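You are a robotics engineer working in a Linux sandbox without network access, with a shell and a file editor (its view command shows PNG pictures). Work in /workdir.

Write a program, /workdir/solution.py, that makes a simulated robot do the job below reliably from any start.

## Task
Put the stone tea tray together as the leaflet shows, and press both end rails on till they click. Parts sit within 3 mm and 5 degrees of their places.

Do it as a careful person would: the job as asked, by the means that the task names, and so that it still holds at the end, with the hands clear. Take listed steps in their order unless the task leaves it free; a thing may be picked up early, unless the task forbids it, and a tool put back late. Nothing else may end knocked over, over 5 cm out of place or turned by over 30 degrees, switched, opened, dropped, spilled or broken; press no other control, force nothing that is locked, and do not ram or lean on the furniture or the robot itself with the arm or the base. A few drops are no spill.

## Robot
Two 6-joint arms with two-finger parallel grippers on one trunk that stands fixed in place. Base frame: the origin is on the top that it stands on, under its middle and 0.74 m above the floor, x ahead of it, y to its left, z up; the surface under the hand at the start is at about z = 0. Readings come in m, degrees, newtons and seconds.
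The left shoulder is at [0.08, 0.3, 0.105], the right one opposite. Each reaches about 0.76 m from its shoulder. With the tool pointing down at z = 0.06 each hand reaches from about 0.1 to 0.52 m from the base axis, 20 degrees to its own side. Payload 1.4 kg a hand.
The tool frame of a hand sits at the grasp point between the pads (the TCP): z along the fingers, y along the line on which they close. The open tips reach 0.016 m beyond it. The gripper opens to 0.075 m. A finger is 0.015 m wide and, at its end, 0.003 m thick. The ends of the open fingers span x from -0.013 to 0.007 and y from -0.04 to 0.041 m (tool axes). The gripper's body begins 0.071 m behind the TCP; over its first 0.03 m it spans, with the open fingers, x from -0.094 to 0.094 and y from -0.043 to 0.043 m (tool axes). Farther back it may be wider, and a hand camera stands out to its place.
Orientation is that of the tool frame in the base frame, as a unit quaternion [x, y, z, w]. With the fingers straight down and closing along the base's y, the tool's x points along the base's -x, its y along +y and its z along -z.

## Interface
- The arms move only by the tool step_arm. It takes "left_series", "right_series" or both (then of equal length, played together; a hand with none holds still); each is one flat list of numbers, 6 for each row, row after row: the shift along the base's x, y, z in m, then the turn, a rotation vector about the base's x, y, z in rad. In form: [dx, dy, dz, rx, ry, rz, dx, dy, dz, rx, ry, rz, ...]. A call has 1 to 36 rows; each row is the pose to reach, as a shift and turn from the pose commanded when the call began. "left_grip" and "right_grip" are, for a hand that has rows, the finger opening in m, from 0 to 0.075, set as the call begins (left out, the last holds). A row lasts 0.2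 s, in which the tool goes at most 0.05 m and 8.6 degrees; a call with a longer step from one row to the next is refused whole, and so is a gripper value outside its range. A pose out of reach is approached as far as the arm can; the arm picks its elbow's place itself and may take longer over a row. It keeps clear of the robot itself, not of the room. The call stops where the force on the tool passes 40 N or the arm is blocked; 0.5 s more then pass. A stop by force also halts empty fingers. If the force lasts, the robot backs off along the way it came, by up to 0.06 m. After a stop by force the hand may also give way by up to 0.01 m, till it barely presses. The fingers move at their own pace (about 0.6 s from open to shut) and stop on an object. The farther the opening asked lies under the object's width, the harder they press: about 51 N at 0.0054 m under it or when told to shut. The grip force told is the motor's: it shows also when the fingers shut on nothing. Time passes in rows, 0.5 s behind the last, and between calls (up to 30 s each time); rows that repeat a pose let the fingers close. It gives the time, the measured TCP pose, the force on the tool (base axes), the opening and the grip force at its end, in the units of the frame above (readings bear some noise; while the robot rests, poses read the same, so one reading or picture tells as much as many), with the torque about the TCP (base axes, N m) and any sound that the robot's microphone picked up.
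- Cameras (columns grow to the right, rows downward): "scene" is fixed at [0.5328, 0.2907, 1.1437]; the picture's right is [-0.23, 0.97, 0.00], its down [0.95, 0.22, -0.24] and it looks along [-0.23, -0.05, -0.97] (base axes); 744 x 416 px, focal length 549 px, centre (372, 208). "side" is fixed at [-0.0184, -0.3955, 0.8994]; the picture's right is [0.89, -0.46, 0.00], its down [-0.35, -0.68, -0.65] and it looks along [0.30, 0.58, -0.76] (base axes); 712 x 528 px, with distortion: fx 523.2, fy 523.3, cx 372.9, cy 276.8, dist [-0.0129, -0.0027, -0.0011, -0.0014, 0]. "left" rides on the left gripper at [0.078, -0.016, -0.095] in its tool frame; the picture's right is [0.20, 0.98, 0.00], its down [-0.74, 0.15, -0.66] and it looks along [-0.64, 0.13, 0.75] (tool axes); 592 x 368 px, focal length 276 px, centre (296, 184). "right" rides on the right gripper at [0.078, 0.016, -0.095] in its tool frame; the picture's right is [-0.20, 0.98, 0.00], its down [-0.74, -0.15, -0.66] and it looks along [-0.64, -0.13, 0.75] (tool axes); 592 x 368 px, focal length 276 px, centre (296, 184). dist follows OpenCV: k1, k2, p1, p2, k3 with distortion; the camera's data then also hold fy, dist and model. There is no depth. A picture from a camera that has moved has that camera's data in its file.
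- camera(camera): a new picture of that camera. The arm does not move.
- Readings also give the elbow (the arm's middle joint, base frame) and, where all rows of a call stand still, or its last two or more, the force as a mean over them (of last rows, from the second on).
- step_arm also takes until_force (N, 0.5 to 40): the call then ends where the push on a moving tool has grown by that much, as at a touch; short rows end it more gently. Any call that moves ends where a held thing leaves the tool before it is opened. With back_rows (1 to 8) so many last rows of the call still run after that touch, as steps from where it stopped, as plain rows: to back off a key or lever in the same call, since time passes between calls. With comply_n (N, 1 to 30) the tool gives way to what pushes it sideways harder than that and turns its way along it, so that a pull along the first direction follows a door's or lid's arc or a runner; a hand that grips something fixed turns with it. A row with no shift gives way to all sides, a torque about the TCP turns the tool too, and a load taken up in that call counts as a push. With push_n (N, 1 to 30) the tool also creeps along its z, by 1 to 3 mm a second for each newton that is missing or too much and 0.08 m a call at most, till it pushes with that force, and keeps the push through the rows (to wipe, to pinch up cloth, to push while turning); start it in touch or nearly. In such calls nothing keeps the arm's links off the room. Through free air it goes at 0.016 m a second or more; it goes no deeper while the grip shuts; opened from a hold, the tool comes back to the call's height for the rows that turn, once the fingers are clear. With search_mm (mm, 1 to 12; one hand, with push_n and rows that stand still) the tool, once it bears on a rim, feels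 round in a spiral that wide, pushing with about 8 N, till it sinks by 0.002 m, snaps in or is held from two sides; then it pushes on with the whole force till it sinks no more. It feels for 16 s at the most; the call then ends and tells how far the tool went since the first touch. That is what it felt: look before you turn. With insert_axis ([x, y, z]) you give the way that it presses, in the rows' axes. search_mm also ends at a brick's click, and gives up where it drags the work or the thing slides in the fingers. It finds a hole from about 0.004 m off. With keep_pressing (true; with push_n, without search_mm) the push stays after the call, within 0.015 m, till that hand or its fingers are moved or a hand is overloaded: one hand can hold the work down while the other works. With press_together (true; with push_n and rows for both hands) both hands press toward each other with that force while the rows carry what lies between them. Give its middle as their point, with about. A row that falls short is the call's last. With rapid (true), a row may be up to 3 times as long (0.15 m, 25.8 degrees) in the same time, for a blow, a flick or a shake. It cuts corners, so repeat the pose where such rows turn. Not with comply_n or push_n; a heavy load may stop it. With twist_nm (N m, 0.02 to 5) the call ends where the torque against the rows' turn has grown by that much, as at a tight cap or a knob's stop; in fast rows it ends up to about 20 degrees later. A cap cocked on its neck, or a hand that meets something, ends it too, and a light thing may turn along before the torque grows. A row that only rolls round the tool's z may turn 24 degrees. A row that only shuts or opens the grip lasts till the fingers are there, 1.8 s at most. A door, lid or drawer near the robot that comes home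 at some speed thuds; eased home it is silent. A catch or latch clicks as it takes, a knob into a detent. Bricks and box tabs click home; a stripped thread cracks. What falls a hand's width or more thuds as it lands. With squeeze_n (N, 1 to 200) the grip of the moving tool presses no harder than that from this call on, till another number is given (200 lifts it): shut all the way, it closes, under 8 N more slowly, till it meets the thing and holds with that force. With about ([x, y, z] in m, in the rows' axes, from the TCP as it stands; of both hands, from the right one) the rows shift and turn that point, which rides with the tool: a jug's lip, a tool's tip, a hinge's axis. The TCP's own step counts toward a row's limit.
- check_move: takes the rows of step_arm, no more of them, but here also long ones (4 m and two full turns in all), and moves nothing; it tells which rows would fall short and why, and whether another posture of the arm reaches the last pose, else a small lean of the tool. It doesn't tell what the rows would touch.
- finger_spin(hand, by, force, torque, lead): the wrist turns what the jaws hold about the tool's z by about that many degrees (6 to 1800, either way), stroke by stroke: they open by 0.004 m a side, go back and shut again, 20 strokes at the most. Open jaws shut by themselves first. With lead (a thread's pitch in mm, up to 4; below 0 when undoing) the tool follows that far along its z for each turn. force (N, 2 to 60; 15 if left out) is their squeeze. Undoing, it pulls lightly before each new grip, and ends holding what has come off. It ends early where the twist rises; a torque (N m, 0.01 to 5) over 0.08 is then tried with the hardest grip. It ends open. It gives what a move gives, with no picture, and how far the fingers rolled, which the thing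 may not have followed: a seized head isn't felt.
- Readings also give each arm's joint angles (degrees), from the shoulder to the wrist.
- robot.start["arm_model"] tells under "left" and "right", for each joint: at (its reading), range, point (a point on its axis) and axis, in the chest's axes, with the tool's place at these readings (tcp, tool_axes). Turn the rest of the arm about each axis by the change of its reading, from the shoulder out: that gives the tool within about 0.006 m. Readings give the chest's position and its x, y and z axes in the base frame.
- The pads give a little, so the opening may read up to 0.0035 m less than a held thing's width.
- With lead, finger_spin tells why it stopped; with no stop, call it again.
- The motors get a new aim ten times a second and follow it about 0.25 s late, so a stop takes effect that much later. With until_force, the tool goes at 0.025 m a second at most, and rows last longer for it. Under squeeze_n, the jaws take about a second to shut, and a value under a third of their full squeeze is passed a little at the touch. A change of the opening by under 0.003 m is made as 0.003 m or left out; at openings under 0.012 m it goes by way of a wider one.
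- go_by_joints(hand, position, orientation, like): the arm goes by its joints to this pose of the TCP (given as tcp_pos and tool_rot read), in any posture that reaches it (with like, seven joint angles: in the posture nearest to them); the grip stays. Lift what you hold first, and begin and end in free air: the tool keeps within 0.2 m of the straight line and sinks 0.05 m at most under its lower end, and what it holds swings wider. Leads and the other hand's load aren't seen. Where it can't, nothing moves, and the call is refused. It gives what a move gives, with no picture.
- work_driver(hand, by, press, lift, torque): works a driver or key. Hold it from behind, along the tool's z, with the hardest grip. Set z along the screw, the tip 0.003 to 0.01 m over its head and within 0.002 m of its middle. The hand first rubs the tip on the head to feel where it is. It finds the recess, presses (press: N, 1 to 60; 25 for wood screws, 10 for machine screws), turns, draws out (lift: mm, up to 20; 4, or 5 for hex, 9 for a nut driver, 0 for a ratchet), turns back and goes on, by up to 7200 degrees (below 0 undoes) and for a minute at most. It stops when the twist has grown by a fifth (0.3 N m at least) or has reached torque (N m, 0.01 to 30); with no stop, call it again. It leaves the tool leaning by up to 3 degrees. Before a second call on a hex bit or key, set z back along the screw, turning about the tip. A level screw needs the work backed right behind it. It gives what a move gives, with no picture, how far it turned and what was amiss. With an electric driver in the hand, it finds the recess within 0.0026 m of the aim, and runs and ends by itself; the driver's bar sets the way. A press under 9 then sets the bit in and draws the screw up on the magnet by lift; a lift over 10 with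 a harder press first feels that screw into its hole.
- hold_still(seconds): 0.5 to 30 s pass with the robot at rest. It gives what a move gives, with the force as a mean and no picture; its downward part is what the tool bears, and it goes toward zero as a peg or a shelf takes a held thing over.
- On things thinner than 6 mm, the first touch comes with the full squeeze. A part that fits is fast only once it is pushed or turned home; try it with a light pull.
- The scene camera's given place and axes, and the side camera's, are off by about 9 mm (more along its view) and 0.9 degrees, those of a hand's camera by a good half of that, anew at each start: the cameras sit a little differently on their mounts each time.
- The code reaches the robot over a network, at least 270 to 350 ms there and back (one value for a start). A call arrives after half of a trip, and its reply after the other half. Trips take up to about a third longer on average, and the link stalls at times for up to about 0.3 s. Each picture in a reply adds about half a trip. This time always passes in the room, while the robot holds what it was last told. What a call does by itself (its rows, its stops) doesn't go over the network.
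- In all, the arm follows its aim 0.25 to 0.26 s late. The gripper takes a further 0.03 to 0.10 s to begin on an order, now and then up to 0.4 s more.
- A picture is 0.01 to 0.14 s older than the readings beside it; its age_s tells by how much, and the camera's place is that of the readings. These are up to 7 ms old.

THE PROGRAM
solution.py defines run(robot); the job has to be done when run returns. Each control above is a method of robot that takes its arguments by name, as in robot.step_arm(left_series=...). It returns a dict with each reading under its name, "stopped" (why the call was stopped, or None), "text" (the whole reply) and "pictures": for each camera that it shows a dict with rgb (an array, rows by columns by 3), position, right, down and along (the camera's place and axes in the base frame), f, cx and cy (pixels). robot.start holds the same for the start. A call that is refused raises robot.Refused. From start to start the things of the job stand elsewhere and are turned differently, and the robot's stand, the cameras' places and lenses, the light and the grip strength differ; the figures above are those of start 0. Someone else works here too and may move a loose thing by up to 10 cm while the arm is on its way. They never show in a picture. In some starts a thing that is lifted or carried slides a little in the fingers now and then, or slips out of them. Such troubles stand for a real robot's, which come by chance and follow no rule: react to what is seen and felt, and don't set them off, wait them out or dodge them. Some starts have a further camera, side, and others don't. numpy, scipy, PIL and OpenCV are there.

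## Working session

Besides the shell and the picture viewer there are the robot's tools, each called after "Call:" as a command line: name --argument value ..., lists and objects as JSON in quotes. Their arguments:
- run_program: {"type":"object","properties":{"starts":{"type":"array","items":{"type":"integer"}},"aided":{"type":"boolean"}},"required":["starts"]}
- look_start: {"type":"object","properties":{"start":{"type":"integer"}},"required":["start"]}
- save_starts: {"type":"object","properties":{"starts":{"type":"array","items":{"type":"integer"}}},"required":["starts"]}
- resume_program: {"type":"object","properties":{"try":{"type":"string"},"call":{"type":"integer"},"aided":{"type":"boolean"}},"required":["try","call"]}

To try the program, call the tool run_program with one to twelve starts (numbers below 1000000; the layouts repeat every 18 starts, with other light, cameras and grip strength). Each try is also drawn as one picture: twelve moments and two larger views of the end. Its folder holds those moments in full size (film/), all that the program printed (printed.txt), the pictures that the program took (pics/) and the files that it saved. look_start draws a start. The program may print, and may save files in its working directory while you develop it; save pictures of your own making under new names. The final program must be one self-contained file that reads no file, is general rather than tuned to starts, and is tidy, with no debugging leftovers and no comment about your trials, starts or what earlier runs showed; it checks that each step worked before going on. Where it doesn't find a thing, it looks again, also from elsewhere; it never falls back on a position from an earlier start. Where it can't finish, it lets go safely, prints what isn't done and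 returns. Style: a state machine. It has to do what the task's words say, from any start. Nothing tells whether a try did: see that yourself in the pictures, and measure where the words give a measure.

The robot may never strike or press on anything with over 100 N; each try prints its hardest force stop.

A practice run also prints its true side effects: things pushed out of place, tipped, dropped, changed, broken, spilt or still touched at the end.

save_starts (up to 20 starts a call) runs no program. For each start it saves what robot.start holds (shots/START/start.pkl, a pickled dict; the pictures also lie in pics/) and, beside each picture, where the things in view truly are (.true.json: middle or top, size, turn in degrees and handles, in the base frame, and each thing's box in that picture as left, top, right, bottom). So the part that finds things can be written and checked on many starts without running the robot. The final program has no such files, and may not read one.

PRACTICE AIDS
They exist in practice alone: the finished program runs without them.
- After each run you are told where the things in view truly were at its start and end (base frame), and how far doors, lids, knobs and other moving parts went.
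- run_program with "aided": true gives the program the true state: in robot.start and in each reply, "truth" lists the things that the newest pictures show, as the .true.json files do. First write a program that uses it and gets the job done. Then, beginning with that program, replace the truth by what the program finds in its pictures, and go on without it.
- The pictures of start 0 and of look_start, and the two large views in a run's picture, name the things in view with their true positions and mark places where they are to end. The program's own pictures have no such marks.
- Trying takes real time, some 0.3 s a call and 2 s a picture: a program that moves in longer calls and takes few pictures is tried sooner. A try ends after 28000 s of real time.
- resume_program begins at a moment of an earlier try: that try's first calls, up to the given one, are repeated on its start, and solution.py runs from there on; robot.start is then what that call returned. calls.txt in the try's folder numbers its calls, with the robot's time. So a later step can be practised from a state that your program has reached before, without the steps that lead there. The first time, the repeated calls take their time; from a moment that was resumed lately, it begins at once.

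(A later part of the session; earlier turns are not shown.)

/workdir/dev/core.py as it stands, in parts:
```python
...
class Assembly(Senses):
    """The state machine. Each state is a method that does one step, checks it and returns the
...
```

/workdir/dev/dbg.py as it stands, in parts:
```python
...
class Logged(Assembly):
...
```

```bash
cd /workdir && cat src/e_arm.py src/f_plan.py
```

```text
# ---------------------------------------------------------------- moving an arm

class Setback(Exception):
    """A step did not work; the message tells what was seen or felt."""


class Arm:
    """Moves one arm along paths of joint angles, and takes its hand camera's pictures."""
    FRICTION = np.array([0.22, 0.6, 0.4, 0.2, 0.38, 0.2])
    SAG = np.array([0, 0.12, 0, 0, 0, 0])
    WIDE_OPEN = 0.075

    def __init__(self, robot, estimate, hand):
        self.robot, self.hand, self.base = robot, hand, arm_base(hand)
        self.reply = robot.start
        self.tool = Tool(estimate, hand, self.joints())
        self.camera = Frame(estimate, camera_mount(hand), spread(3, 3, 6, 0.35, 0.35, 0.35), self.tool)
        self.aim, self.aim_known, self.clicked = self.tool.q, False, False

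    @property
    def gap(self):
        return self.reply[self.hand + "_finger_gap"]

    def joints(self):
        """The joint readings, with their rounding evened out by the reading of the TCP."""
        side, read = SIDE[self.hand], self.reply[self.hand + "_joint angles"]
        q = np.array([-side * read[0], read[1], read[3], read[4], side * (read[5] - 90), side * read[6]], float)
        frames = links(self.base, q)
        J = np.cross(frames[range(6), :3, JOINT_AXES], frames[6, :3, 3] - frames[:6, :3, 3]).T * DEG
        miss = self.reply[self.hand + "_tcp_pos"] - frames[6, :3, 3]
        return q + np.linalg.solve(J.T @ J + np.eye(6) / 600 ** 2, J.T @ miss)

    def note(self, reply, path):
        """Takes in a reply, and works out from the commanded path where the backlash lies."""
        q, slack = self.tool.q, self.tool.slack
        self.reply = reply
        self.clicked |= any(sound in str(reply.get("heard")) for sound in ("click", "snap"))
        for aim in path:
            dragged = np.clip(q, aim + self.SAG - self.FRICTION, aim + self.SAG + self.FRICTION)
            q, slack = dragged, np.clip(slack + (dragged - q) / 0.14, -1, 1)
        reached = self.joints()
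        self.tool.moved_to(reached, slack if np.abs(path[-1] - path[0]).max() > 3 else None)
        self.aim = path[-1]
        if reply["stopped"] or any("out of reach" in key for key in reply):
            self.aim, self.aim_known = reached, False

    def play(self, path, **options):
        """Commands one row for each set of joint angles; gives the reason of a stop, if any."""
        path = [q for a, b in zip([self.aim, *path], path) for q in steps(self.base, a, b, 0.044)]
        for first in range(0, len(path), 36):
            part, start = path[first:first + 36], links(self.base, self.aim)[6]
            poses = [links(self.base, q)[6] for q in part]
            rows = [np.concatenate([T[:3, 3] - start[:3, 3], log(T @ inverse(start))[3:]]) for T in poses]
            reply = self.robot.step_arm(**{self.hand + "_series": np.ravel(rows).tolist()}, **options)
            self.note(reply, [self.aim, *part])
            if reply["stopped"]:
                return reply["stopped"]
        return None

    def follow(self, path, **options):
        stopped = self.play(path, **options)
        if stopped:
            raise Setback(f"the {self.hand} arm was stopped: {stopped}")

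    def drag(self, start, goal):
        """The extra command that overcomes the friction of the joints that have to move."""
        return np.sign(goal - start) * self.FRICTION * (np.abs(goal - start) > 0.08)

    def landing(self, goal, drag):
        return [goal - self.SAG + share * drag for share in (1, 1, 0.5, 0)]

    def glide(self, goal, step=6 * MM, **options):
        """A short, exact move."""
        start = self.tool.q
        drag = self.drag(start, goal)
        goal = np.where(drag == 0, start, goal - self.tool.errors[2] * (np.sign(drag) - self.tool.slack))
        self.follow([*(steps(self.base, start, goal, step) - self.SAG + drag), *self.landing(goal, drag)], **options)

    def trace(self, goals):
        """Follows a fine path that turns often, making up for friction and backlash at each turn."""
        ways = np.diff([self.tool.q, *goals], axis=0).clip(-0.05, 0.05) / 0.05
        path = goals - self.SAG + ways * self.FRICTION - self.tool.errors[2] * (ways - self.tool.slack)
        self.follow([*path, goals[-1] - self.SAG])

    def travel(self, corners, **options):
        """A long move through free air, by way of the given joint angles."""
        fine = densify([self.aim + self.SAG, *corners], 2.0)
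        way = np.cumsum([0] + [stride(self.base, a, b, 0.03) + 1e-6 for a, b in zip(fine, fine[1:])])
        count = int(way[-1]) + 4
        speed = np.minimum(np.minimum(np.arange(count) + 1, count - np.arange(count)), 3)
        marks = np.cumsum(speed) / speed.sum() * way[-1]
        path = np.column_stack([np.interp(marks, way, column) for column in fine.T]) - self.SAG
        self.follow([*path, *self.landing(fine[-1], self.drag(fine[max(-4, -len(fine))], fine[-1]))], **options)
        if not self.aim_known:
            self.fix_aim()

    def fix_aim(self):
        """Sets the commanded pose outright, since rows only count from it."""
        T = links(self.base, self.aim)[6]
        try:
            reply = self.robot.go_by_joints(hand=self.hand, position=T[:3, 3].tolist(),
                                            orientation=Rotation.from_matrix(T[:3, :3]).as_quat().tolist())
        except self.robot.Refused:
            return
        self.aim_known = True
        self.note(reply, [self.aim])

    def relax(self):
        """Takes away what the arm presses with."""
        self.follow([*steps(self.base, self.aim, self.tool.q - self.SAG, 0.012)])

    def opening(self, gap):
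        return {self.hand + "_grip": float(min(gap, self.WIDE_OPEN))}

    def grip(self, gap):
        self.play([self.aim], **self.opening(gap))

    def look(self):
        return View(self.robot.camera(camera=self.hand)["pictures"][self.hand], self.camera)

    def hide_fingers(self, view):
        to_camera = inverse(self.camera.local)
        view.hide(apply(to_camera, PALM * MM), 3)
        for solid, side in itertools.product(FINGER_SOLIDS, SIGNS):
            view.hide(apply(to_camera, (solid * MM + (0, self.gap / 2, 0)) * (1, side, 1)), 3)
        return view

    def hide_from(self, view):
        """Masks this arm in the picture of a fixed camera."""
        to_camera, cube = inverse(view.camera.world), np.array(list(itertools.product(SIGNS, repeat=3)))
        joints = [self.base[:3, 3] * (1, 1, 0), *self.tool.frames[1:5, :3, 3]]
        for a, b, radius in zip(joints, joints[1:], (0.03, 0.035, 0.045, 0.04)):
            view.hide(apply(to_camera, np.vstack([a + radius * cube, b + radius * cube])), 2)
        for box in (((-0.09, 0.015), (-0.065, 0.065), (-0.17, 0.016)), ((0, 0.11), (-0.035, 0.035), (-0.13, -0.08))):
            view.hide(apply(to_camera @ self.tool.world, list(itertools.product(*box))), 2)


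def stride(base, start, goal, step):
    """How many rows of this length a move between two sets of joint angles takes."""
    change = log(inverse(links(base, start)[6]) @ links(base, goal)[6])
    return max(np.linalg.norm(change[:3]), np.linalg.norm(change[3:]) * 0.31, np.abs(goal - start).max() * 0.004) / step


def steps(base, start, goal, step):
    return np.linspace(start, goal, 2 + int(stride(base, start, goal, step)))[1:]


def densify(corners, step):
    path = [corners[0]]
    for a, b in zip(corners, corners[1:]):
        path += list(np.linspace(a, b, 2 + int(np.abs(b - a).max() / step))[1:])


# ---------------------------------------------------------------- planning

Plan = namedtuple("Plan", "cost arm hold pick target")
LEAFLET_LEAN = 36
FIXTURES = np.array([[(-1, -1, -1), (1, 1, -0.002)], [(0, 0, 0), (0, 0, 1.2)],
                     [(0.06, 0.3, 0), (0.06, 0.3, 0.11)], [(0.06, -0.3, 0), (0.06, -0.3, 0.11)]])
FIXTURE_RADII = (0, 0.04, 0.054, 0.054)
GRIPPER_BODY = np.array([*itertools.product((-90, -55, -20, 15), (-45, 0, 45), (-66, -100)),
                         *itertools.product((-80, -10), (-35, 35), (-140, -180)),
                         *itertools.product((70, 106), (-36, 0, 36), (-89, -125))]) * MM
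FINGER_LEVELS = ((16, 3.1, -8), (6, 4.3, -13), (-12, 7.5, -29), (-24, 12.6, -40), (-35, 17.2, -50), (-56, 27, -70))
FINGER_SKIN = np.array([(x, y, z) for z, y, back in FINGER_LEVELS for x in np.linspace(back, 6, 4)]) * MM
LINK_RADIUS = 0.045
CRUISE = 0.12
ROOM = 2.5
EASY = 4.0
PEG = 11 * MM
MARGIN = 11 * MM


def skin(shape):
    """Points along the edges of a shape's outer box."""
    counts = np.ceil((shape.high - shape.low) / 0.02).astype(int) + 1
    points = np.array(list(itertools.product(*map(np.linspace, shape.low, shape.high, counts))))
    return points[((points == shape.low) | (points == shape.high)).sum(1) >= 2]


def hand_points(gap):
    fingers = FINGER_SKIN + (0, gap / 2, 0)
    return np.vstack([fingers, fingers * (1, -1, 1), GRIPPER_BODY])


def hold_pose(kind, offset, end, lean):
    """The tool in the frame of a part that it holds; its camera is over the nearer end."""
    height = kind.grip.depth + 7 * MM * abs(np.sin(lean * DEG))
    return turn("z", end) @ shift(-offset, 0, height) @ turn("y", -lean) @ DOWN @ shift(z=-16 * MM)


def rolled(kind, roll):
    """Tips the hand over a part's long axis; the closing fingers then set the part straight."""
    rise = (kind.grip.width / 2 + 8 * MM) * abs(np.sin(roll * DEG))
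    return shift(z=kind.grip.depth + rise) @ turn("x", roll) @ shift(z=-kind.grip.depth)


def reach(arm, T):
    q = arm.tool.readings_for(T)
    return q if joint_room(q) > ROOM else None


def raised(arm, T, height, radius=1.0):
    """Joint angles above a tool pose, drawn in to a radius and leaning as much as they must."""
    outward = T[:2, 3] - arm.base[:2, 3]
    bearing = turn("z", np.arctan2(outward[1], outward[0]) / DEG)
    centre = arm.base[:2, 3] + outward * np.clip(radius / np.linalg.norm(outward), 0, 1)
    for lean in range(0, 46, 3):
        tilt = bearing @ turn("y", -lean) @ bearing.T
        q = arm.tool.readings_for(shift(*centre, max(height, T[2, 3])) @ tilt @ pose(rotation=T[:3, :3]))
        if q is not None and q[3] < JOINT_MAX[3] - ROOM and q[3] > JOINT_MIN[3] + ROOM:
            return q.clip(JOINT_MIN + ROOM, JOINT_MAX - ROOM)
    return None


class Planner:
    """Finds grasps, viewpoints and routes among obstacles, each a pose and its boxes."""

    def __init__(self, obstacles):
        obstacles = [(np.eye(4), FIXTURES), *obstacles]
        self.into = np.array([inverse(T) for T, boxes in obstacles for _ in boxes])
        self.boxes = np.concatenate([boxes for _, boxes in obstacles])
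        self.radii = np.pad(FIXTURE_RADII, (0, len(self.boxes) - len(FIXTURES)))[:, None]

    def distance(self, points, first=0):
        local = points @ self.into[first:, :3, :3].transpose(0, 2, 1) + self.into[first:, None, :3, 3]
        outside = np.maximum(self.boxes[first:, :1] - local, local - self.boxes[first:, 1:]).clip(0)
        return (np.sqrt(np.square(outside).sum(-1)) - self.radii[first:]).min(0)

    def clearance(self, arm, path, points):
        """Least distance of the forearm and of points that ride with the tool from all obstacles."""
        frames = np.array([links(arm.tool.base.local, q + arm.tool.errors[0]) for q in path])
        carried = points @ frames[:, 6, :3, :3].transpose(0, 2, 1) + frames[:, None, 6, :3, 3]
        forearm = np.linspace(frames[:, 2, :3, 3], frames[:, 3, :3, 3], 5)
        return min(self.distance(carried.reshape(-1, 3)).min(), self.distance(forearm.reshape(-1, 3)).min() - LINK_RADIUS)

    def route(self, arm, goal, gap, load):
        """Corners of a clear way to the goal: straight if it is near, else over the top."""
        points, start = np.vstack([hand_points(gap), *load]), arm.tool.q
        here, there = arm.tool.world, arm.tool.at(goal)
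        options = [[start, goal]] if stride(arm.base, start, goal, 0.15) < 1 else []
        for height, radius in ((CRUISE, 1), (CRUISE + 0.02, 0.36), (0.17, 0.3), (0.2, 0.24), (0.25, 0.3)):
            options.append([raised(arm, here, CRUISE), raised(arm, here, height, radius),
                            raised(arm, there, height, radius), raised(arm, there, CRUISE)])
        best, widest = None, 1 * MM
        for corners in options:
            if all(q is not None for q in corners):
                margin = self.clearance(arm, densify(corners, 4), points)
                if margin > max(3 * MM, min(0.022, self.clearance(arm, [corners[0], corners[-1]], points) - 2 * MM)):
                    return [*corners, goal]
                if margin > widest:
                    best, widest = [*corners, goal], margin
        if best is None:
            raise Setback(f"the {arm.hand} arm has no clear way")
        return best

    def strain(self, arm, T, gap, rise):
        """What it costs to work at a tool pose and to rise from it; infinite if it can't be done."""
        q, above = reach(arm, T), reach(arm, shift(z=rise) @ T)
        if q is None or above is None or raised(arm, T, CRUISE) is None:
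            return np.inf
        tips = self.distance(apply(T, hand_points(gap)[:2 * len(FINGER_SKIN)]), 1).min()
        body = self.clearance(arm, [q], GRIPPER_BODY)
        if tips < 0.5 * MM or body < 6 * MM:
            return np.inf
        return (max(0, 1 - tips / (5 * MM)) + 3 * max(0, 1 - body / 0.02)
                + max(0, 1 - min(joint_room(q), joint_room(above)) / 8) + (q[5] / 150) ** 2)

    def picks(self, arm, kind, source):
        """The ways to take a part where it lies, as (cost, hold, tool pose in the part's frame)."""
        for offset, end, lean in itertools.product(kind.grip.offsets, (0, 180), (0, 8, -10, 16, -20, 24, -30, 32)):
            hold = hold_pose(kind, offset, end, lean)
            for roll in (0, 6, -6, 12, -12):
                pick = rolled(kind, roll) @ hold
                cost = self.strain(arm, source @ pick, kind.grip.width + MARGIN, 0.025)
                if cost < np.inf:
                    cost += (lean / (10 if lean > 0 else 16)) ** 2 + abs(roll) / 3 + (offset != kind.grip.offsets[0])
                    yield cost, hold, pick
                    break

    def transfer(self, arm, kind, picks, target, rise, care=0):
        """The cheapest of some picks that also sets the part down at a target, either way round;
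        `care` weighs how much a leaning hand hinders that."""
        best = Plan(np.inf, arm, None, None, None)
        for cost, hold, pick in sorted(picks, key=lambda entry: entry[0]):
            for turned in (target, target @ turn("z", 180)):
                if cost < best.cost:
                    total = cost + care * 66 * (1 + hold[2, 2]) + self.strain(arm, turned @ hold, kind.grip.width, rise)
                    best = Plan(total, arm, hold, pick, turned) if total < best.cost else best
        return best

    def relay(self, offers, kind, taker, seat):
        """A move to a free spot on the table, from which another arm or a better grasp does the rest;
        `offers` holds the picks of each arm."""
        outline, best = skin(kind.shape), Plan(np.inf, None, None, None, None)
        grid = itertools.product(np.arange(0.14, 0.53, 0.025), np.arange(-0.55, 0.56, 0.025), range(0, 180, 15))
        spots = np.array([shift(x, y, min(kind.rest, PEG)) @ turn("z", angle) for x, y, angle in grid])
        for arm, picks in offers.items():
            picks = sorted(picks, key=lambda entry: entry[0])[:6]
            far = np.array([np.linalg.norm(spots[:, :2, 3] - a.base[:2, 3], axis=1) for a in (arm, taker)])
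            order, tries = np.argsort(np.abs(far - 0.3).max(0)), 60
            for spot in spots[order]:
                if not picks or not tries or best.cost < picks[0][0] + 1:
                    break
                if self.distance(apply(spot, outline), 1).min() > 0.02:
                    tries -= 1
                    first = self.transfer(arm, kind, picks, spot, 0.03)
                    if first.cost < best.cost:
                        rest = self.transfer(taker, kind, self.picks(taker, kind, spot), seat, kind.fit.entry).cost
                        if rest < EASY and first.cost + rest < best.cost:
                            best = first._replace(cost=first.cost + rest)
        return best

    def viewpoints(self, arm, shape, T, margin):
        """Joint angles from which the hand camera shows a shape, as (worth, angles), best first."""
        points, found = apply(T, skin(shape)), []
        top = apply(T, (0, 0, shape.high[2]))
        for yaw, back, height, lean in itertools.product(range(0, 360, 30), (0, 0.04, 0.08, 0.15, 0.24, 0.33),
                                                        (0.08, 0.12), (-15, 0, 15)):
            tool = pose(top) @ turn("z", heading(T) + yaw) @ shift(-back, 0, height) @ turn("y", -lean) @ DOWN
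            q = solve_joints(arm.tool.base.local, tool)
            if joint_room(q) > 8:
                seen = apply(inverse(tool @ arm.camera.local), points)
                slope = seen[:, :2] / seen[:, 2:].clip(1e-3)
                inside = (np.abs(slope[:, 0]) < 1) & (np.abs(slope[:, 1]) < 0.62)
                sharpness = (tool @ arm.camera.local)[2, 3] - top[2]
                worth = inside.mean() ** 2 * (sharpness / np.square(seen).sum(1)).mean() ** 0.5
                found.append((worth, q - arm.tool.errors[0]))
        found = sorted(found, key=lambda entry: -entry[0])[:80]
        return [(worth, q) for worth, q in found
                if worth > 0.3 and self.clearance(arm, [q], hand_points(Arm.WIDE_OPEN)) > margin]
```

```bash
cd /workdir && cat src/g_senses.py
```

```text
# ---------------------------------------------------------------- what is known of the table

Place = namedtuple("Place", "kind seat")
FREE = np.inf
STILL = spread()


def merit(match):
    if match is None:
        return 0.0
    return match.quality if match.ends is None else 0.75 * match.quality + 0.25 * match.ends


class Senses:
    """What is known of the table, and how pictures add to it."""

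    def __init__(self, robot):
        self.robot, self.filter = robot, Filter()
        self.arms = [Arm(robot, self.filter, hand) for hand in SIDE]
        self.overhead = Frame(self.filter, picture_pose(robot.start["pictures"]["scene"]), spread(7, 7, 12, 0.9, 0.9, 0.9))
        self.tray, self.part = (Frame(self.filter, np.eye(4), STILL) for _ in range(2))
        self.kind = self.leaflet = None
        self.tray_known = False
        self.loose, self.seated = [], []

    @property
    def holder(self):
        return next((arm for arm in self.arms if self.part.parent is arm.tool), None)

    def tray_things(self):
        return [(self.tray.world, TRAY)] + [(self.tray.world @ seat, kind) for kind, seat in self.seated]

    def planner(self, with_part=False):
        things = [(thing.pose, thing.kind) for thing in self.loose] + self.tray_things()
        things += [(self.leaflet.pose @ turn("y", LEAFLET_LEAN), LEAFLET)] if self.leaflet else []
        things += [(self.part.world, self.kind)] if with_part and self.kind else []
        return Planner([(T, kind.shape.boxes) for T, kind in things])

    def adopt(self, frame, sighting):
        """Sets a frame to a sighting, tied to the camera that made it."""
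        rest = spread(z=2, roll=3, pitch=0.7) if sighting.kind is RAIL else spread(z=0.5, roll=0.15, pitch=0.15)
        if sighting.camera is None:
            frame.reset(sighting.pose, rest + spread(4, 4, yaw=2))
            return
        frame.reset(sighting.pose, rest + spread(150, 150, yaw=20))
        x, y, z = (inverse(frame.world) @ sighting.camera.world)[:3, 3]
        rows = np.array([[1, 0, -x / z, 0, 0, 0], [0, 1, -y / z, 0, 0, 0], [0, 0, 0, 0, 0, 1]])
        self.filter.update(rows / [[5 * MM], [3.5 * MM], [1.5 * DEG]] @ frame.against(sighting.camera), np.zeros(3))

    def measure(self, view, frame, shape, doubts, blockers=(), on_table=True, enough=0.55, good=0.9, news=True):
        """Matches a shape in a view. Each doubt is a way in which the thing may have moved; it is
        tried while the match is not good, and believed where it explains the picture clearly better.
        A view that is no news counts only if it shows such a move."""
        J, to_camera = frame.against(view.camera), inverse(view.camera.world)
        blockers = [(to_camera @ T, kind.shape.boxes) for T, kind in blockers]
        best = believed = None
        for doubt in doubts:
            if merit(best) < good:
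                cov = J @ self.filter.cov @ J.T + covariance(doubt)
                match = Matcher(view, shape, to_camera @ frame.world, cov, blockers, on_table).run()
                if merit(match) > merit(best) + 0.08:
                    best, believed = match, doubt
        if merit(best) < enough:
            return None
        if news or believed is not doubts[0]:
            frame.loosen(believed)
            self.filter.update(best.rows @ J, best.residual)
        return best

    def look(self, arm):
        """A picture from the hand; open fingers in it tell how the camera sits on the gripper."""
        view = arm.look()
        if arm.gap > 0.07:
            J = adjoint(inverse(arm.tool.world)) @ (arm.tool.jacobian() - arm.camera.jacobian())
            match = Matcher(view, finger_shape(arm.gap), inverse(arm.camera.local), J @ self.filter.cov @ J.T).run()
            if match and match.quality > 0.45 and self.filter.surprise(match.rows @ J / 2, match.residual / 2) < 16:
                self.filter.update(match.rows @ J / 2, match.residual / 2)
        return arm.hide_fingers(view)

    def see_tray(self, view, doubts=(STILL, spread(4, 4, yaw=1.5), spread(35, 35, yaw=8))):
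        blockers = self.tray_things()[1:] + ([(self.part.world, self.kind)] if self.kind else [])
        blockers += [(self.leaflet.pose @ turn("y", LEAFLET_LEAN), LEAFLET)] if self.leaflet else []
        return self.measure(view, self.tray, TRAY.shape, doubts, blockers, enough=0.5, good=0.85)

    def see_part(self, view, doubts, **limits):
        return self.measure(view, self.part, self.kind.shape, doubts, self.tray_things(), self.part.parent is None, **limits)

    def see_held(self, view, news):
        """Looks whether the part has slid or swivelled between the fingers."""
        pads = adjoint(pose(apply(inverse(self.part.local), (0, 0, 13 * MM))))
        slides = (STILL, pads * spread(1, 0, 1, 0, 0.5), pads * spread(3, 0, 3, 0, 3), pads * spread(8, 0, 4, 0, 10))
        return self.see_part(view, slides, enough=0.45, good=0.75, news=news)

    def look_from_above(self):
        view = View(self.robot.camera(camera="scene")["pictures"]["scene"], self.overhead)
        for arm in self.arms:
            arm.hide_from(view)
        return view

    def missing(self, kind):
        """How many parts of a kind are neither seated nor being worked on."""
        return len(kind.seats) - sum(place.kind is kind for place in self.seated) - (self.kind is kind)

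    def survey(self):
        """Finds all that lies about in a picture of the scene camera."""
        view = self.look_from_above()
        if not (self.tray_known and self.see_tray(view)):
            self.tray_known = False
            for sighting in Overview([view]).find([TRAY], 0.3, {TRAY: 1}):
                self.adopt(self.tray, sighting)
                self.tray_known = self.see_tray(view, [STILL]) is not None
        if not self.tray_known:
            raise Setback("the tray is not in sight")
        overview = Overview([view])
        self.leaflet = overview.find_leaflet() or self.leaflet
        overview.claim(self.tray.world, TRAY.shape.low, TRAY.shape.high, 3 * MM)
        counts = {BLOCK: 2, **{kind: self.missing(kind) for kind in LEAFLET_STEPS}}
        self.loose = []
        for kinds, limit in (([PAN], 0.5), ([BEARER, PALE_SLAT], 0.45), ([RAIL, DARK_SLAT], 0.35), ([BLOCK], 0.7)):
            self.loose += overview.find([kind for kind in kinds if counts[kind]], limit, counts)
```

```bash
cd /workdir && cat src/h_job.py
```

```text
# ---------------------------------------------------------------- the job

DRAWN_IN = np.array([0, -15.7, 96.3, 84.4, 0, 0])
PARKED = (np.array([140, 25, 57, 82, 0, 0]), np.array([100, -15.7, 96.3, 84.4, 0, 0]))


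def ends_of(shape):
    return np.array([(shape.low[0], 0, 0), (shape.high[0], 0, 0)])


class Assembly(Senses):
    """The state machine. Each state is a method that does one step, checks it and returns the
    next state; a `Setback` in any of them leads to `recover`."""
    PATIENCE = 10

    def __init__(self, robot):
        super().__init__(robot)
        self.todo = [Place(kind, seat) for kind in LEAFLET_STEPS for seat in kind.seats]
        self.calibrated, self.plan, self.relayed, self.setbacks = [], None, False, 0

    def run(self):
        state = self.take_stock
        while state:
            try:
                state = state()
            except (Setback, self.robot.Refused) as trouble:
                state = self.retry(self.recover, trouble)

    def retry(self, state, reason):
        print(f"Setback: {reason}.")
        self.setbacks += 1
        return state if self.setbacks < self.PATIENCE else self.give_up

    # ---- moves and checks that the states share

    @property
    def fitter(self):
        return min(self.arms, key=lambda arm: np.linalg.norm((self.tray.world - arm.base)[:2, 3]))

    def go(self, arm, goal, gap=None):
        if goal is None:
            raise Setback(f"the {arm.hand} arm can't reach there")
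        load = [apply(self.part.local, skin(self.kind.shape))] if self.holder is arm else []
        corners = self.planner(with_part=not load).route(arm, goal, arm.gap if gap is None else gap, load)
        arm.travel(corners, **({} if gap is None else arm.opening(gap)))

    @staticmethod
    def joints_for(arm, T):
        goal = arm.tool.readings_for(T)
        if joint_room(goal) < 0.5:
            raise Setback(f"the {arm.hand} arm can't reach there")
        return goal

    def glide(self, arm, T, **options):
        arm.glide(self.joints_for(arm, T), **options)

    def rise(self, arm, height):
        arm.glide(raised(arm, arm.tool.world, arm.tool.world[2, 3] + height))

    def park(self, arm, where=PARKED[0]):
        goal = where * (SIDE[arm.hand], 1, 1, 1, 1, 1)
        if np.abs(arm.tool.q - goal).max() > 3:
            swings = [DRAWN_IN + (swing, 0, 0, 0, 0, 0) for swing in (arm.tool.q[0], 100 * SIDE[arm.hand])]
            arm.travel([raised(arm, arm.tool.world, CRUISE), *swings, goal])

    def view_of(self, arm, shape, T, near, skip=0):
        """Goes where the hand camera shows a shape well, not far from the given joint angles."""
        views = self.planner(with_part=True).viewpoints(arm, shape, T, 0.025)
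        views.sort(key=lambda view: -view[0] / (1 + np.abs(view[1] - near).max() / 150))
        if not views:
            raise Setback(f"the {arm.hand} hand has no place to look from")
        self.go(arm, views[skip % len(views)][1], Arm.WIDE_OPEN)
        return self.look(arm)

    def gripping(self, arm):
        return abs(arm.gap - self.kind.grip.width + 1 * MM) < 2.5 * MM

    def check_grip(self, arm):
        if not self.gripping(arm):
            raise Setback(f"the fingers read {arm.gap / MM:.0f} mm, so they don't hold the {self.kind.name}")

    def over_target(self, height):
        """The pose of the part at a height above the place that it is bound for."""
        return (np.eye(4) if self.relayed else self.tray.world) @ shift(z=height) @ self.plan.target

    def holding(self, height):
        return self.over_target(height) @ inverse(self.part.local)

    def height_left(self):
        """How far the held part still is above its place, at the fingers."""
        return self.plan.arm.tool.world[2, 3] - self.holding(0)[2, 3]

    def let_go(self, arm, parent):
        arm.relax()
        self.part.attach(parent)
        arm.grip(self.kind.grip.width + 8 * MM)
        self.rise(arm, 0.03)

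    def make_plan(self):
        """Chooses the arm and the grasp, and a spot on the way if the part has to change hands."""
        (kind, seat), fitter, planner = self.todo[0], self.fitter, self.planner()
        offers = {arm: list(planner.picks(arm, kind, self.part.world)) for arm in self.arms}
        plans = [planner.transfer(arm, kind, offers[arm], self.tray.world @ seat, kind.fit.entry + 0.01, 1) for arm in offers]
        plan = min((plan._replace(cost=plan.cost + 8 * (plan.arm is not fitter)) for plan in plans), key=lambda plan: plan.cost)
        self.relayed = False
        if plan.cost > (1e3 if kind is RAIL else 6):
            relay = planner.relay(offers, kind, fitter, self.tray.world @ seat)
            if relay.cost + 5 < plan.cost:
                plan, self.relayed = relay, True
        if plan.cost == np.inf:
            raise Setback(f"neither hand can bring the {kind.name} to the tray")
        self.plan = plan if self.relayed else plan._replace(target=inverse(self.tray.world) @ plan.target)

    def hover(self, height, tolerance, first=False):
        """Looks and corrects till the held part is at a height straight above its seat."""
        arm, ends = self.plan.arm, ends_of(self.kind.shape)
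        for attempt in range(4):
            self.check_grip(arm)
            view, news = self.look(arm), first and not attempt
            self.see_held(view, news)
            if not self.see_tray(view) and news and not self.see_tray(self.look_from_above()):
                return False
            miss = np.abs(apply(self.part.world, ends) - apply(self.over_target(height), ends)).max(0)
            if np.hypot(*miss[:2]) < tolerance and miss[2] < 3 * MM:
                break
            self.glide(arm, self.holding(height))
        return True

    def feel_in(self, top, bottom, scale):
        """Lowers the part slowly in small sweeps, so that its ends find their openings."""
        arm, fit, near = self.plan.arm, self.kind.fit, np.sign(self.plan.hold[0, 0])
        end, goals = shift(near * (self.kind.shape.high[0] - 7 * MM)), []
        for row, share in enumerate(np.linspace(0, 1, fit.rows)):
            sweep = scale * fit.sweep * np.sin(2 * np.pi * row / np.array([4.4, 5.7, 1, 1, 1, 5]))
            dip = turn("y", near * fit.dip * min(1, (1 - share) / 0.35))
            T = self.over_target(top + (bottom - top) * share) @ end @ exp(sweep) @ dip @ inverse(end)
            goals.append(self.joints_for(arm, T @ inverse(self.part.local)))
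        arm.trace(np.vstack([steps(arm.base, arm.tool.q, goals[0], 4 * MM), *goals]))
        self.tray.loosen(spread(0.2, 0.2, yaw=0.05))

    # ---- the states

    def take_stock(self):
        """Clears the scene camera's view and finds the tray and all that lies about."""
        for arm in self.arms:
            self.park(arm, PARKED[self.setbacks % 4 == 3])
        self.survey()
        if self.holder:
            return self.put_down if self.relayed else self.align
        return self.inspect if self.kind else self.choose

    def calibrate(self):
        """Learns an arm's errors from views of the tray."""
        arm, used, seen = self.plan.arm, [], 0
        towards = self.tray.world[:2, 3] - arm.base[:2, 3]
        goal = solve_joints(arm.base, arm.base @ turn("z", np.arctan2(towards[1], towards[0]) / DEG) @ shift(0.22, 0, 0.06) @ DOWN)
        while seen < 7 and len(used) < 12:
            self.go(arm, goal, Arm.WIDE_OPEN)
            used.append(goal)
            seen += self.see_tray(self.look(arm), [STILL]) is not None
            views = self.planner().viewpoints(arm, TRAY.shape, self.tray.world, 0.035 if seen else 0.06)
            novelty = [worth * np.linalg.norm((np.array(used) - q) * (1, 1, 1, 2, 2, 0.5), axis=1).min() for worth, q in views]
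            goal = views[np.argmax(novelty)][1] if views else goal + (8, 0, 0, 0, 0, 0)
        if seen < 3:
            raise Setback(f"the {arm.hand} hand's camera doesn't find the tray")
        self.calibrated.append(arm)
        return self.choose

    def choose(self):
        """Plans the leaflet's next step with the part that is easiest for it."""
        self.kind = None
        if not self.todo:
            return self.finish
        kind, fitter = self.todo[0].kind, self.fitter
        if fitter not in self.calibrated:
            self.plan = Plan(0, fitter, None, None, None)
            return self.calibrate
        things = [thing for thing in self.loose if thing.kind is kind]
        if not things:
            raise Setback(f"no {kind.name} is in sight")
        thing = min(things, key=lambda thing: np.linalg.norm((thing.pose - fitter.base)[:2, 3]) - 0.5 * min(thing.score, 0.6))
        self.loose.remove(thing)
        self.adopt(self.part, thing)
        self.make_plan()
        if self.plan.arm not in self.calibrated:
            self.loose.append(thing)
            self.park(fitter)
            return self.calibrate
        self.kind = kind
        return self.approach

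    def approach(self):
        """Looks at the part from close by, and sets the open fingers round it."""
        arm, grip = self.plan.arm, self.kind.grip
        for other in self.arms:
            if other is not arm:
                self.park(other)
        near = self.joints_for(arm, self.part.world @ self.plan.pick)
        view = self.view_of(arm, self.kind.shape, self.part.world, near, 5 * (self.setbacks // 2))
        if not self.see_part(view, (STILL, spread(12, 6, yaw=4))):
            raise Setback(f"the {self.kind.name} is not where it was seen")
        above = shift(z=self.kind.shape.high[2] - grip.depth + 0.012)
        self.go(arm, arm.tool.readings_for(above @ self.part.world @ self.plan.pick), grip.width + MARGIN)
        for lift, tolerance in ((above, 3 * MM), (np.eye(4), 2.5 * MM)):
            for attempt in range(4):
                if attempt or lift is not above:
                    self.glide(arm, lift @ self.part.world @ self.plan.pick)
                if not self.see_part(self.look(arm), (STILL, spread(8, 3, yaw=2)), enough=0.45, good=0.8):
                    raise Setback(f"the {self.kind.name} is not under the hand")
                miss = np.linalg.norm((lift @ self.part.world @ self.plan.pick - arm.tool.world)[:3, 3])
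                if miss < tolerance:
                    break
            if miss > 2 * tolerance:
                raise Setback(f"the hand stays {miss / MM:.0f} mm from its place at the {self.kind.name}")
        return self.grasp

    def grasp(self):
        """Shuts the fingers, which centre the part between them, and lifts it."""
        arm, tipped = self.plan.arm, not np.allclose(self.plan.pick, self.plan.hold)
        in_tray = self.part.parent is self.tray
        self.part.attach(arm.tool)
        arm.grip(0)
        self.check_grip(arm)
        self.part.loosen(spread(0.6, 10, 2 if tipped else 0.5, 20, 0.3, 10))
        for _ in range(2):
            self.part.pin(inverse(self.plan.hold), spread(FREE, 0.4, FREE, 0.7, FREE, 0.3))
        self.rise(arm, 0.025 + in_tray * self.kind.fit.entry)
        self.check_grip(arm)
        return self.set_aside if self.relayed else self.align

    def put_down(self):
        """Finds a free spot for the held part, so that it can be taken anew."""
        arm, hold = self.holder, inverse(self.part.local)
        plan = self.planner().relay({arm: [(0, hold, hold)]}, self.kind, self.fitter, self.tray.world @ self.todo[0].seat)
        if plan.cost == np.inf:
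            raise Setback(f"there is no free spot for the {self.kind.name}")
        self.plan, self.relayed = plan, True
        return self.set_aside

    def set_aside(self):
        """Lays the part on the free spot from which it is taken again."""
        arm = self.plan.arm
        self.go(arm, arm.tool.readings_for(self.holding(0.03)))
        self.check_grip(arm)
        self.see_held(self.look(arm), True)
        self.glide(arm, self.holding(-3 * MM))
        if self.height_left() > 7 * MM:
            raise Setback(f"the {self.kind.name} stays {self.height_left() / MM:.0f} mm above the table")
        self.let_go(arm, None)
        T = self.part.world
        self.loose.append(Sighting(self.kind, shift(*T[:2, 3], self.plan.target[2, 3]) @ turn("z", heading(T))))
        return self.choose

    def align(self):
        """Brings the part over its seat."""
        arm, entry = self.plan.arm, self.kind.fit.entry
        if min(joint_room(arm.tool.readings_for(self.holding(height))) for height in (0, entry + 7 * MM)) < 1:
            return self.retry(self.put_down, "the seat is out of reach with this grasp")
        self.go(arm, raised(arm, self.holding(entry), self.holding(entry + 0.02)[2, 3]))
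        if not self.hover(entry + 7 * MM, 2.5 * MM, first=True):
            return self.retry(self.take_stock, "the tray is not where it was seen")
        return self.insert

    def insert(self):
        """Feels the part into its seat and lets go of it there."""
        arm, fit = self.plan.arm, self.kind.fit
        self.feel_in(fit.entry + 2 * MM, fit.entry - 9 * MM, 1 + 0.25 * (self.setbacks % 3))
        if self.height_left() < fit.entry - 3 * MM:
            if self.kind is PAN:
                self.hover(4 * MM, 1 * MM)
            self.glide(arm, self.holding(-4 * MM), step=4 * MM)
            if self.height_left() > fit.rest + 1 * MM:
                self.feel_in(fit.entry - 5 * MM, fit.entry - 15 * MM, 2)
                self.glide(arm, self.holding(-4 * MM), step=4 * MM)
        self.check_grip(arm)
        height = self.height_left()
        if height > 6.5 * MM:
            arm.relax()
            self.rise(arm, fit.entry + 0.02 - min(height, fit.entry))
            return self.retry(self.put_down if self.setbacks % 3 == 2 else self.align,
                              f"the {self.kind.name} stays {height / MM:.0f} mm above its seat")
        self.let_go(arm, self.tray)
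        return self.inspect

    def inspect(self):
        """Looks whether the part sits in its place."""
        arm, fit, ends = self.plan.arm, self.kind.fit, ends_of(self.kind.shape)
        seat, play = shift(z=fit.rest) @ self.plan.target, 0.4 + fit.play / MM / 2
        self.part.reset(seat, spread(play, play, 0.4, 0.5, 0.15, play / 3), self.tray)
        for skip in (0, 7, 20):
            view = self.view_of(arm, self.kind.shape, self.part.world, arm.tool.q, skip + self.setbacks)
            if not self.see_tray(view):
                continue
            if self.see_part(view, (STILL, spread(3, 2, 6, 1.5, 3, 1), spread(6, 8, 10, 3, 5, 4)), enough=0.5, good=0.72):
                break
        else:
            self.kind = None
            raise Setback(f"the {self.todo[0].kind.name} is not seen in its seat")
        miss = apply(self.part.local, ends) - apply(seat, ends)
        if np.linalg.norm(miss.mean(0)[:2]) > 2.3 * MM or miss[:, 2].max() > 3 * MM:
            return self.retry(self.take_again, f"the {self.kind.name} lies {np.abs(miss).max() / MM:.0f} mm off its seat")
        return self.press if self.kind is RAIL else self.tick_off

    def take_again(self):
        self.make_plan()
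        return self.approach

    def press(self):
        """Presses the middle of a rail down with shut fingers till it clicks."""
        arm, planner, spot = self.plan.arm, self.planner(), self.over_target(self.kind.shape.high[2])
        tools = [spot @ turn("z", yaw) @ turn("y", -lean) @ DOWN @ shift(z=-16 * MM)
                 for lean in (0, 8, 16, 24) for yaw in range(0, 360, 30)]
        T = min(tools, key=lambda T: planner.strain(arm, T, 0, 0.03) + 66 * (1 + T[2, 2]))
        self.go(arm, arm.tool.readings_for(shift(z=0.02) @ T), 0)
        for depth in (0.045, 0.075):
            if not arm.clicked:
                arm.play([*steps(arm.base, arm.aim, self.joints_for(arm, shift(z=-depth) @ T), 6 * MM)])
        arm.relax()
        self.rise(arm, 0.03)
        return self.tick_off if arm.clicked else self.retry(self.inspect, "the rail did not click")

    def tick_off(self):
        self.seated.append(self.todo.pop(0))
        self.setbacks = self.plan.arm.clicked = 0
        return self.choose

    def recover(self):
        """Takes the hands out of the work, and gives up a part that they no longer hold."""
        arm = self.holder
        if arm and not self.gripping(arm):
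            self.part.attach(None)
            arm.grip(arm.gap + 8 * MM)
        if self.part.parent is None:
            self.kind = None
        for arm in self.arms:
            if arm.tool.world[2, 3] < CRUISE - 0.02:
                arm.relax()
                self.rise(arm, 0.03)
        return self.take_stock

    def finish(self):
        for arm in self.arms:
            self.park(arm)
        print("The tea tray is put together.")

    def give_up(self):
        """Lays down what is held, if there is a place for it, and tells what is left to do."""
        try:
            if self.holder:
                self.put_down()()
            for arm in self.arms:
                self.park(arm)
        except (Setback, self.robot.Refused) as trouble:
            print(f"Setback: {trouble}.")
        print("Not done:", ", ".join(kind.name for kind, _ in self.todo))


def run(robot):
    Assembly(robot).run()
```

```bash
cd /workdir && cat dev/build.sh dev/dbg.py; cat /tmp/stop.py; head -8 /tmp/exp.py; cat dev/show; ls runs | tail -20
```

```text
#!/bin/bash
cd /workdir; cat src/[a-z]_*.py > dev/core.py
if [ "$1" = final ]; then cp dev/core.py solution.py; elif [ -n "$1" ]; then cat dev/core.py "$@" > solution.py; fi


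# ======== development logging
import pickle, time, os, traceback
np.set_printoptions(precision=2, suppress=True, linewidth=220)
class Tape:
    def __init__(s, robot, save=True):
        s.r, s.start, s.Refused, s.n, s.t, s.truth = robot, robot.start, robot.Refused, 0, 0, None
        s.f = open('tape.pkl', 'wb') if save else None; s.put(robot.start); s.out = open('log.txt', 'w') if save else sys.stdout
    def put(s, o):
        if s.f:
            o = dict(o)
            if 'pictures' in o: o['pictures'] = {c: dict(p, rgb=cv2.imencode('.png', p['rgb'])[1]) for c, p in o['pictures'].items()}
            pickle.dump(o, s.f); s.f.flush()
    def say(s, *a): s.out.write('%d %.0f ' % (s.n, s.t) + ' '.join(str(x) for x in a) + '\n'); s.out.flush()
    def __getattr__(s, name):
        def call(**k):
            try: o = getattr(s.r, name)(**k)
            except s.Refused as e:
                s.put({'refused': str(e), 'call': (name, k)}); s.say('REFUSED', name, str(e)[:300]); raise
            s.n += 1; s.t = o.get('time', s.t); s.put(dict(o, call=(name, k))); s.truth = o.get('truth') or s.truth
            odd = [l for l in o['text'].split('\n') if l and not any(l.startswith(p) for p in ('time', 'left_', 'right_', 'chest', 'left joints', 'right joints', 'truth'))]
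            if name != 'camera' and (odd or o['stopped']): s.say('   !', name, o['stopped'], ' | '.join(odd)[:400])
            return o
        return call
import sys
U6 = np.array([1e3] * 3 + [1 / DEG] * 3)
def true_pose(t):
    return shift(t['centre'][0], t['centre'][1], t['foot_top_z'][1]) @ turn('z', t['yaw'] + (90 if t['name'] in ('notched bearer', 'end rail') else 0))
class Logged(Assembly):
    STOP = None
    def vs_truth(s, frame, kind):
        ts = [t for t in s.robot.truth or [] if t['name'].split()[-1] == kind.name.split()[-1] and 'leaf' not in t['name'] and kind.name[:4] in t['name']]
        c = [true_pose(t) @ shift(z=-kind.shape.high[2]) for t in ts]
        if not c: return ''
        T = min(c, key=lambda T: np.linalg.norm(T[:3, 3] - frame.world[:3, 3])); e = log(inverse(frame.world) @ T @ (turn('z', 180) if T[:3, 0] @ frame.world[:3, 0] < 0 else np.eye(4)))
        t = min(ts, key=lambda t: np.linalg.norm(t['centre'] - frame.world[:3, 3]))
        return 'true-est %s' % (e * U6)[[0, 1, 2, 5]].round(1) + (' TILT %d' % t['tilt'] if t['tilt'] else '')
    def measure(s, view, frame, shape, doubts, *a, **k):
        before = inverse(view.camera.world) @ frame.world; global LAST; LAST = []
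        m = super().measure(view, frame, shape, doubts, *a, **k); kind = TRAY if frame is s.tray else s.kind
        d = log(inverse(before) @ inverse(view.camera.world) @ frame.world) * U6
        s.robot.say('   ', kind.name, 'OK' if m else 'FAIL', ' '.join('q%.2f/%s/%d' % (r.quality, '-' if r.ends is None else '%.1f' % r.ends, r.count) if r else 'none' for _, r in LAST), d.round(1), s.vs_truth(frame, kind))
        s.shown(view, LAST); return m
    def shown(s, view, ms): pass
    def survey(s):
        try: super().survey()
        finally: s.robot.say('   survey', 'leaflet' if s.leaflet else 'NO LEAFLET', *['%s(%d,%d,%d|%d)' % (t.kind.name[:4], *(t.pose[:2, 3] * 1e3), heading(t.pose), t.score * 100) for t in s.loose])
    def make_plan(s, *a):
        super().make_plan(*a); p = s.plan
        s.robot.say('   plan', s.todo[0].kind.name, p.arm.hand, 'cost %.1f' % p.cost, 'relay' * s.relayed, 'lean %.0f' % (np.arccos(min(1, -p.hold[2, 2])) / DEG), 'off %.0f' % abs(p.hold[0, 3] * 1e3), 'roll %.0f' % (np.linalg.norm(log(inverse(p.hold) @ p.pick)[3:]) / DEG), 'at', (s.part.world[:2, 3] * 1e3).round())
    def retry(s, state, reason):
        s.robot.say('SETBACK', reason); return super().retry(state, reason)
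    def height_left(s):
        h = super().height_left(); a = s.plan.arm; s.robot.say('   height %.1f' % (h * 1e3), 'force', a.reply[a.hand + '_force']); return h
def _state(name):
    def f(s):
        s.robot.say(name.upper())
        if s.STOP and s.STOP(s, name): return None
        return getattr(Assembly, name)(s)
    f.__name__ = name; return f
for _n in 'take_stock calibrate choose approach grasp put_down set_aside align insert press inspect take_again recover finish give_up search fetch review'.split():
    if hasattr(Assembly, _n): setattr(Logged, _n, _state(_n))
LAST = []
_run = Matcher.run
def _logged_run(m): r = _run(m); LAST.append((m, r)); return r
Matcher.run = _logged_run
_glide = Arm.glide
def _logged_glide(a, goal, *x, **k):
    q0, T = a.tool.q, a.tool.at(goal); T0 = a.tool.world
    try: _glide(a, goal, *x, **k)
    finally: a.robot.say('      glide', ((T[:3, 3] - T0[:3, 3]) * 1e3).round(1), 'miss', ((a.tool.world[:3, 3] - T[:3, 3]) * 1e3).round(1), 'dq', (goal - q0).round(1), 'err', a.tool.q - goal)
Arm.glide = _logged_glide
def run(robot):
    tape = Tape(robot)
    try: Logged(tape).run()
    except Exception: tape.say(traceback.format_exc()); raise
Logged.STOP = staticmethod(lambda s, name: s.setbacks > 3)
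_init = Assembly.__init__
def _i(s, robot):
    _init(s, robot); s.todo = s.todo[-2:]
Logged.__init__ = _i
def rep(arm, tag):
    r = arm.reply; h = arm.hand
    arm.robot.say(tag, 'z %.1f' % (arm.tool.world[2, 3] * 1e3), r[h + '_tcp_pos'], r[h + '_force'], r.get(h + '_mean force'), r[h + '_ft_torque'], arm.aim - arm.tool.q,
                  [(t['centre'], t['foot_top_z'], t['tilt']) for t in r.get('truth', []) if t['name'] == 'end rail' and t['centre'][2] > 0.04])
#!/bin/bash
awk -v a=$2 -v b=$3 '$1>=a && $1<=b' /workdir/runs/$1/log.txt | cut -c1-${4:-200}
005_start14
006_start14
007_start14
008_start14
009_start0
009_start11
009_start2
009_start5
011_start2
011_start5
012_start2
012_start5
013_start11
013_start2
013_start5
014_start11
014_start3
014_start5
015_start40
015_start5
```

```bash
cd /workdir && cat > /tmp/rails.py <<'EOF'
Logged.STOP = staticmethod(lambda s, name: s.setbacks > 3)
_init = Assembly.__init__
def _i(s, robot):
    _init(s, robot); s.todo = s.todo[-2:]
Logged.__init__ = _i
EOF
dev/build.sh dev/dbg.py /tmp/rails.py && python3 -c "import solution"
```

```text
(no output)
```

Call:
run_program --starts '[2,5,3]' --aided true

```text
start 2: the program ran to its end; ended at 225 s after 90 calls; force stops 0; side effects: dt rail1 is still touched; picture: runs/016_start2/film.png
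truly, at the start (base frame, m): stone tea tray middle [0.389, 0.217, 0.027], turned -97.0 degrees; drip pan middle [0.336, 0.488, 0.01], turned 4.0 degrees; notched bearer middle [0.332, 0.621, 0.01], turned -95.0 degrees; notched bearer middle [0.44, 0.713, 0.01], turned -53.0 degrees; pale slat middle [0.315, -0.002, 0.007], turned -3.0 degrees; dark slat middle [0.346, -0.086, 0.007], turned -1.0 degrees; pale slat middle [0.311, 0.041, 0.007], turned -3.0 degrees; pale slat middle [0.265, -0.204, 0.007], turned -2.0 degrees; pale slat middle [0.336, -0.048, 0.007], turned 0.0 degrees; dark slat middle [0.303, -0.287, 0.007], turned 174.0 degrees; pale slat middle [0.4, -0.149, 0.007], turned -10.0 degrees; end rail middle [0.14, 0.384, 0.015], turned -2.0 degrees; end rail middle [0.15, 0.044, 0.015], turned -5.0 degrees; tea tray leaflet middle [0.643, 0.259, 0.133], turned -92.0 degrees; rail block middle [0.14, 0.384, 0.007], turned -92.0 degrees; yellow tea caddy middle [0.32, -0.62, 0.017], turned -90.0 degrees
truly, at the end (base frame, m): stone tea tray middle [0.389, 0.217, 0.027], turned -97.0 degrees; drip pan middle [0.336, 0.488, 0.01], turned 4.0 degrees; notched bearer middle [0.332, 0.621, 0.01], turned -95.0 degrees; notched bearer middle [0.44, 0.713, 0.01], turned -53.0 degrees; pale slat middle [0.315, -0.002, 0.007], turned -3.0 degrees; dark slat middle [0.346, -0.086, 0.007], turned -1.0 degrees; pale slat middle [0.311, 0.041, 0.007], turned -3.0 degrees; pale slat middle [0.265, -0.204, 0.007], turned -2.0 degrees; pale slat middle [0.336, -0.048, 0.007], turned 0.0 degrees; dark slat middle [0.303, -0.287, 0.007], turned 174.0 degrees; pale slat middle [0.4, -0.149, 0.007], turned -10.0 degrees; end rail middle [0.14, 0.384, 0.015],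 turned -2.0 degrees; end rail middle [0.402, 0.336, 0.085], turned 83.0 degrees; rail block middle [0.14, 0.384, 0.007], turned -92.0 degrees; tea tray leaflet middle [0.643, 0.259, 0.133], turned -92.0 degrees; rail block middle [0.15, 0.044, 0.007], turned -95.0 degrees
Setback: the hand stays 9 mm from its place at the end rail.
Setback: the hand stays 7 mm from its place at the end rail.
Setback: the hand stays 8 mm from its place at the end rail.
Setback: the end rail stays 10 mm above its seat.

start 5: the program ran to its end; ended at 276 s after 100 calls; force stops 0; side effects: none; picture: runs/016_start5/film.png
truly, at the start (base frame, m): stone tea tray middle [0.387, 0.176, 0.027], turned -90.0 degrees; drip pan middle [0.398, 0.428, 0.01], turned 0.0 degrees; notched bearer middle [0.469, 0.573, 0.01], turned -99.0 degrees; notched bearer middle [0.244, 0.636, 0.01], turned 148.0 degrees; pale slat middle [0.39, -0.051, 0.007], turned 5.0 degrees; dark slat middle [0.452, -0.356, 0.007], turned 156.0 degrees; pale slat middle [0.365, 0.012, 0.007], turned -2.0 degrees; pale slat middle [0.364, -0.274, 0.007], turned -1.0 degrees; pale slat middle [0.356, -0.13, 0.007], turned 6.0 degrees; dark slat middle [0.37, -0.177, 0.007], turned 0.0 degrees; pale slat middle [0.495, -0.218, 0.007], turned -174.0 degrees; end rail middle [0.206, 0.297, 0.015], turned 24.0 degrees; end rail middle [0.154, 0.055, 0.015], turned 0.0 degrees; rail block middle [0.206, 0.297, 0.007], turned -66.0 degrees; tea tray leaflet middle [0.64, 0.297, 0.133], turned -88.0 degrees; rail block middle [0.154, 0.055, 0.007], turned -90.0 degrees
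truly, at the end (base frame, m): stone tea tray middle [0.387, 0.176, 0.027], turned -90.0 degrees; drip pan middle [0.398, 0.428, 0.01], turned 0.0 degrees; notched bearer middle [0.469, 0.573, 0.01], turned -99.0 degrees; notched bearer middle [0.244, 0.636, 0.01], turned 148.0 degrees; pale slat middle [0.39, -0.051, 0.007], turned 5.0 degrees; dark slat middle [0.452, -0.356, 0.007], turned 156.0 degrees; pale slat middle [0.433, -0.012, 0.007], turned -2.0 degrees; pale slat middle [0.364, -0.274, 0.007], turned -1.0 degrees; pale slat middle [0.356, -0.13, 0.007], turned 6.0 degrees; dark slat middle [0.37, -0.177, 0.007], turned 0.0 degrees; pale slat middle [0.495, -0.218, 0.007], turned -174.0 degrees; end rail middle [0.388, 0.295, 0.055], turned 89.0 degrees; end rail middle [0.386, 0.056, 0.055], turned 90.0 degrees
Setback: the left arm was stopped: stopped in row 4 (left hand): the held thing left the tool; the commanded pose is now the measured one.
Setback: the end rail stays 12 mm above its seat.
The tea tray is put together.

start 3: the program ran to its end; ended at 216 s after 78 calls; force stops 0; side effects: none; picture: runs/016_start3/film.png
truly, at the start (base frame, m): stone tea tray middle [0.432, 0.174, 0.027], turned -94.0 degrees; drip pan middle [0.388, 0.435, 0.01], turned 2.0 degrees; notched bearer middle [0.209, 0.561, 0.01], turned -98.0 degrees; notched bearer middle [0.432, 0.625, 0.01], turned -112.0 degrees; pale slat middle [0.363, -0.054, 0.007], turned -3.0 degrees; dark slat middle [0.433, -0.142, 0.007], turned -1.0 degrees; pale slat middle [0.383, -0.016, 0.007], turned 0.0 degrees; pale slat middle [0.262, -0.337, 0.007], turned 173.0 degrees; pale slat middle [0.364, -0.1, 0.007], turned 3.0 degrees;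 dark slat middle [0.346, -0.18, 0.007], turned 0.0 degrees; pale slat middle [0.453, -0.226, 0.007], turned -8.0 degrees; end rail middle [0.217, 0.326, 0.015], turned -8.0 degrees; end rail middle [0.147, 0.074, 0.012], turned 9.0 degrees; rail block middle [0.217, 0.326, 0.007], turned -98.0 degrees; tea tray leaflet middle [0.672, 0.267, 0.133], turned -90.0 degrees; rail block middle [0.215, 0.045, 0.007], turned -90.0 degrees
truly, at the end (base frame, m): stone tea tray middle [0.432, 0.174, 0.027], turned -94.0 degrees; drip pan middle [0.388, 0.435, 0.01], turned 2.0 degrees; notched bearer middle [0.209, 0.561, 0.01], turned -98.0 degrees; notched bearer middle [0.432, 0.625, 0.01], turned -112.0 degrees; pale slat middle [0.363, -0.054, 0.007], turned -3.0 degrees; dark slat middle [0.433, -0.142, 0.007], turned -1.0 degrees; pale slat middle [0.383, -0.016, 0.007], turned 0.0 degrees; pale slat middle [0.262, -0.337, 0.007], turned 173.0 degrees; pale slat middle [0.364, -0.1, 0.007], turned 3.0 degrees; dark slat middle [0.346, -0.18, 0.007], turned 0.0 degrees; pale slat middle [0.453, -0.226, 0.007], turned -8.0 degrees; end rail middle [0.44, 0.294, 0.055], turned -94.0 degrees; end rail middle [0.425, 0.054, 0.055], turned 86.0 degrees
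The tea tray is put together.
```

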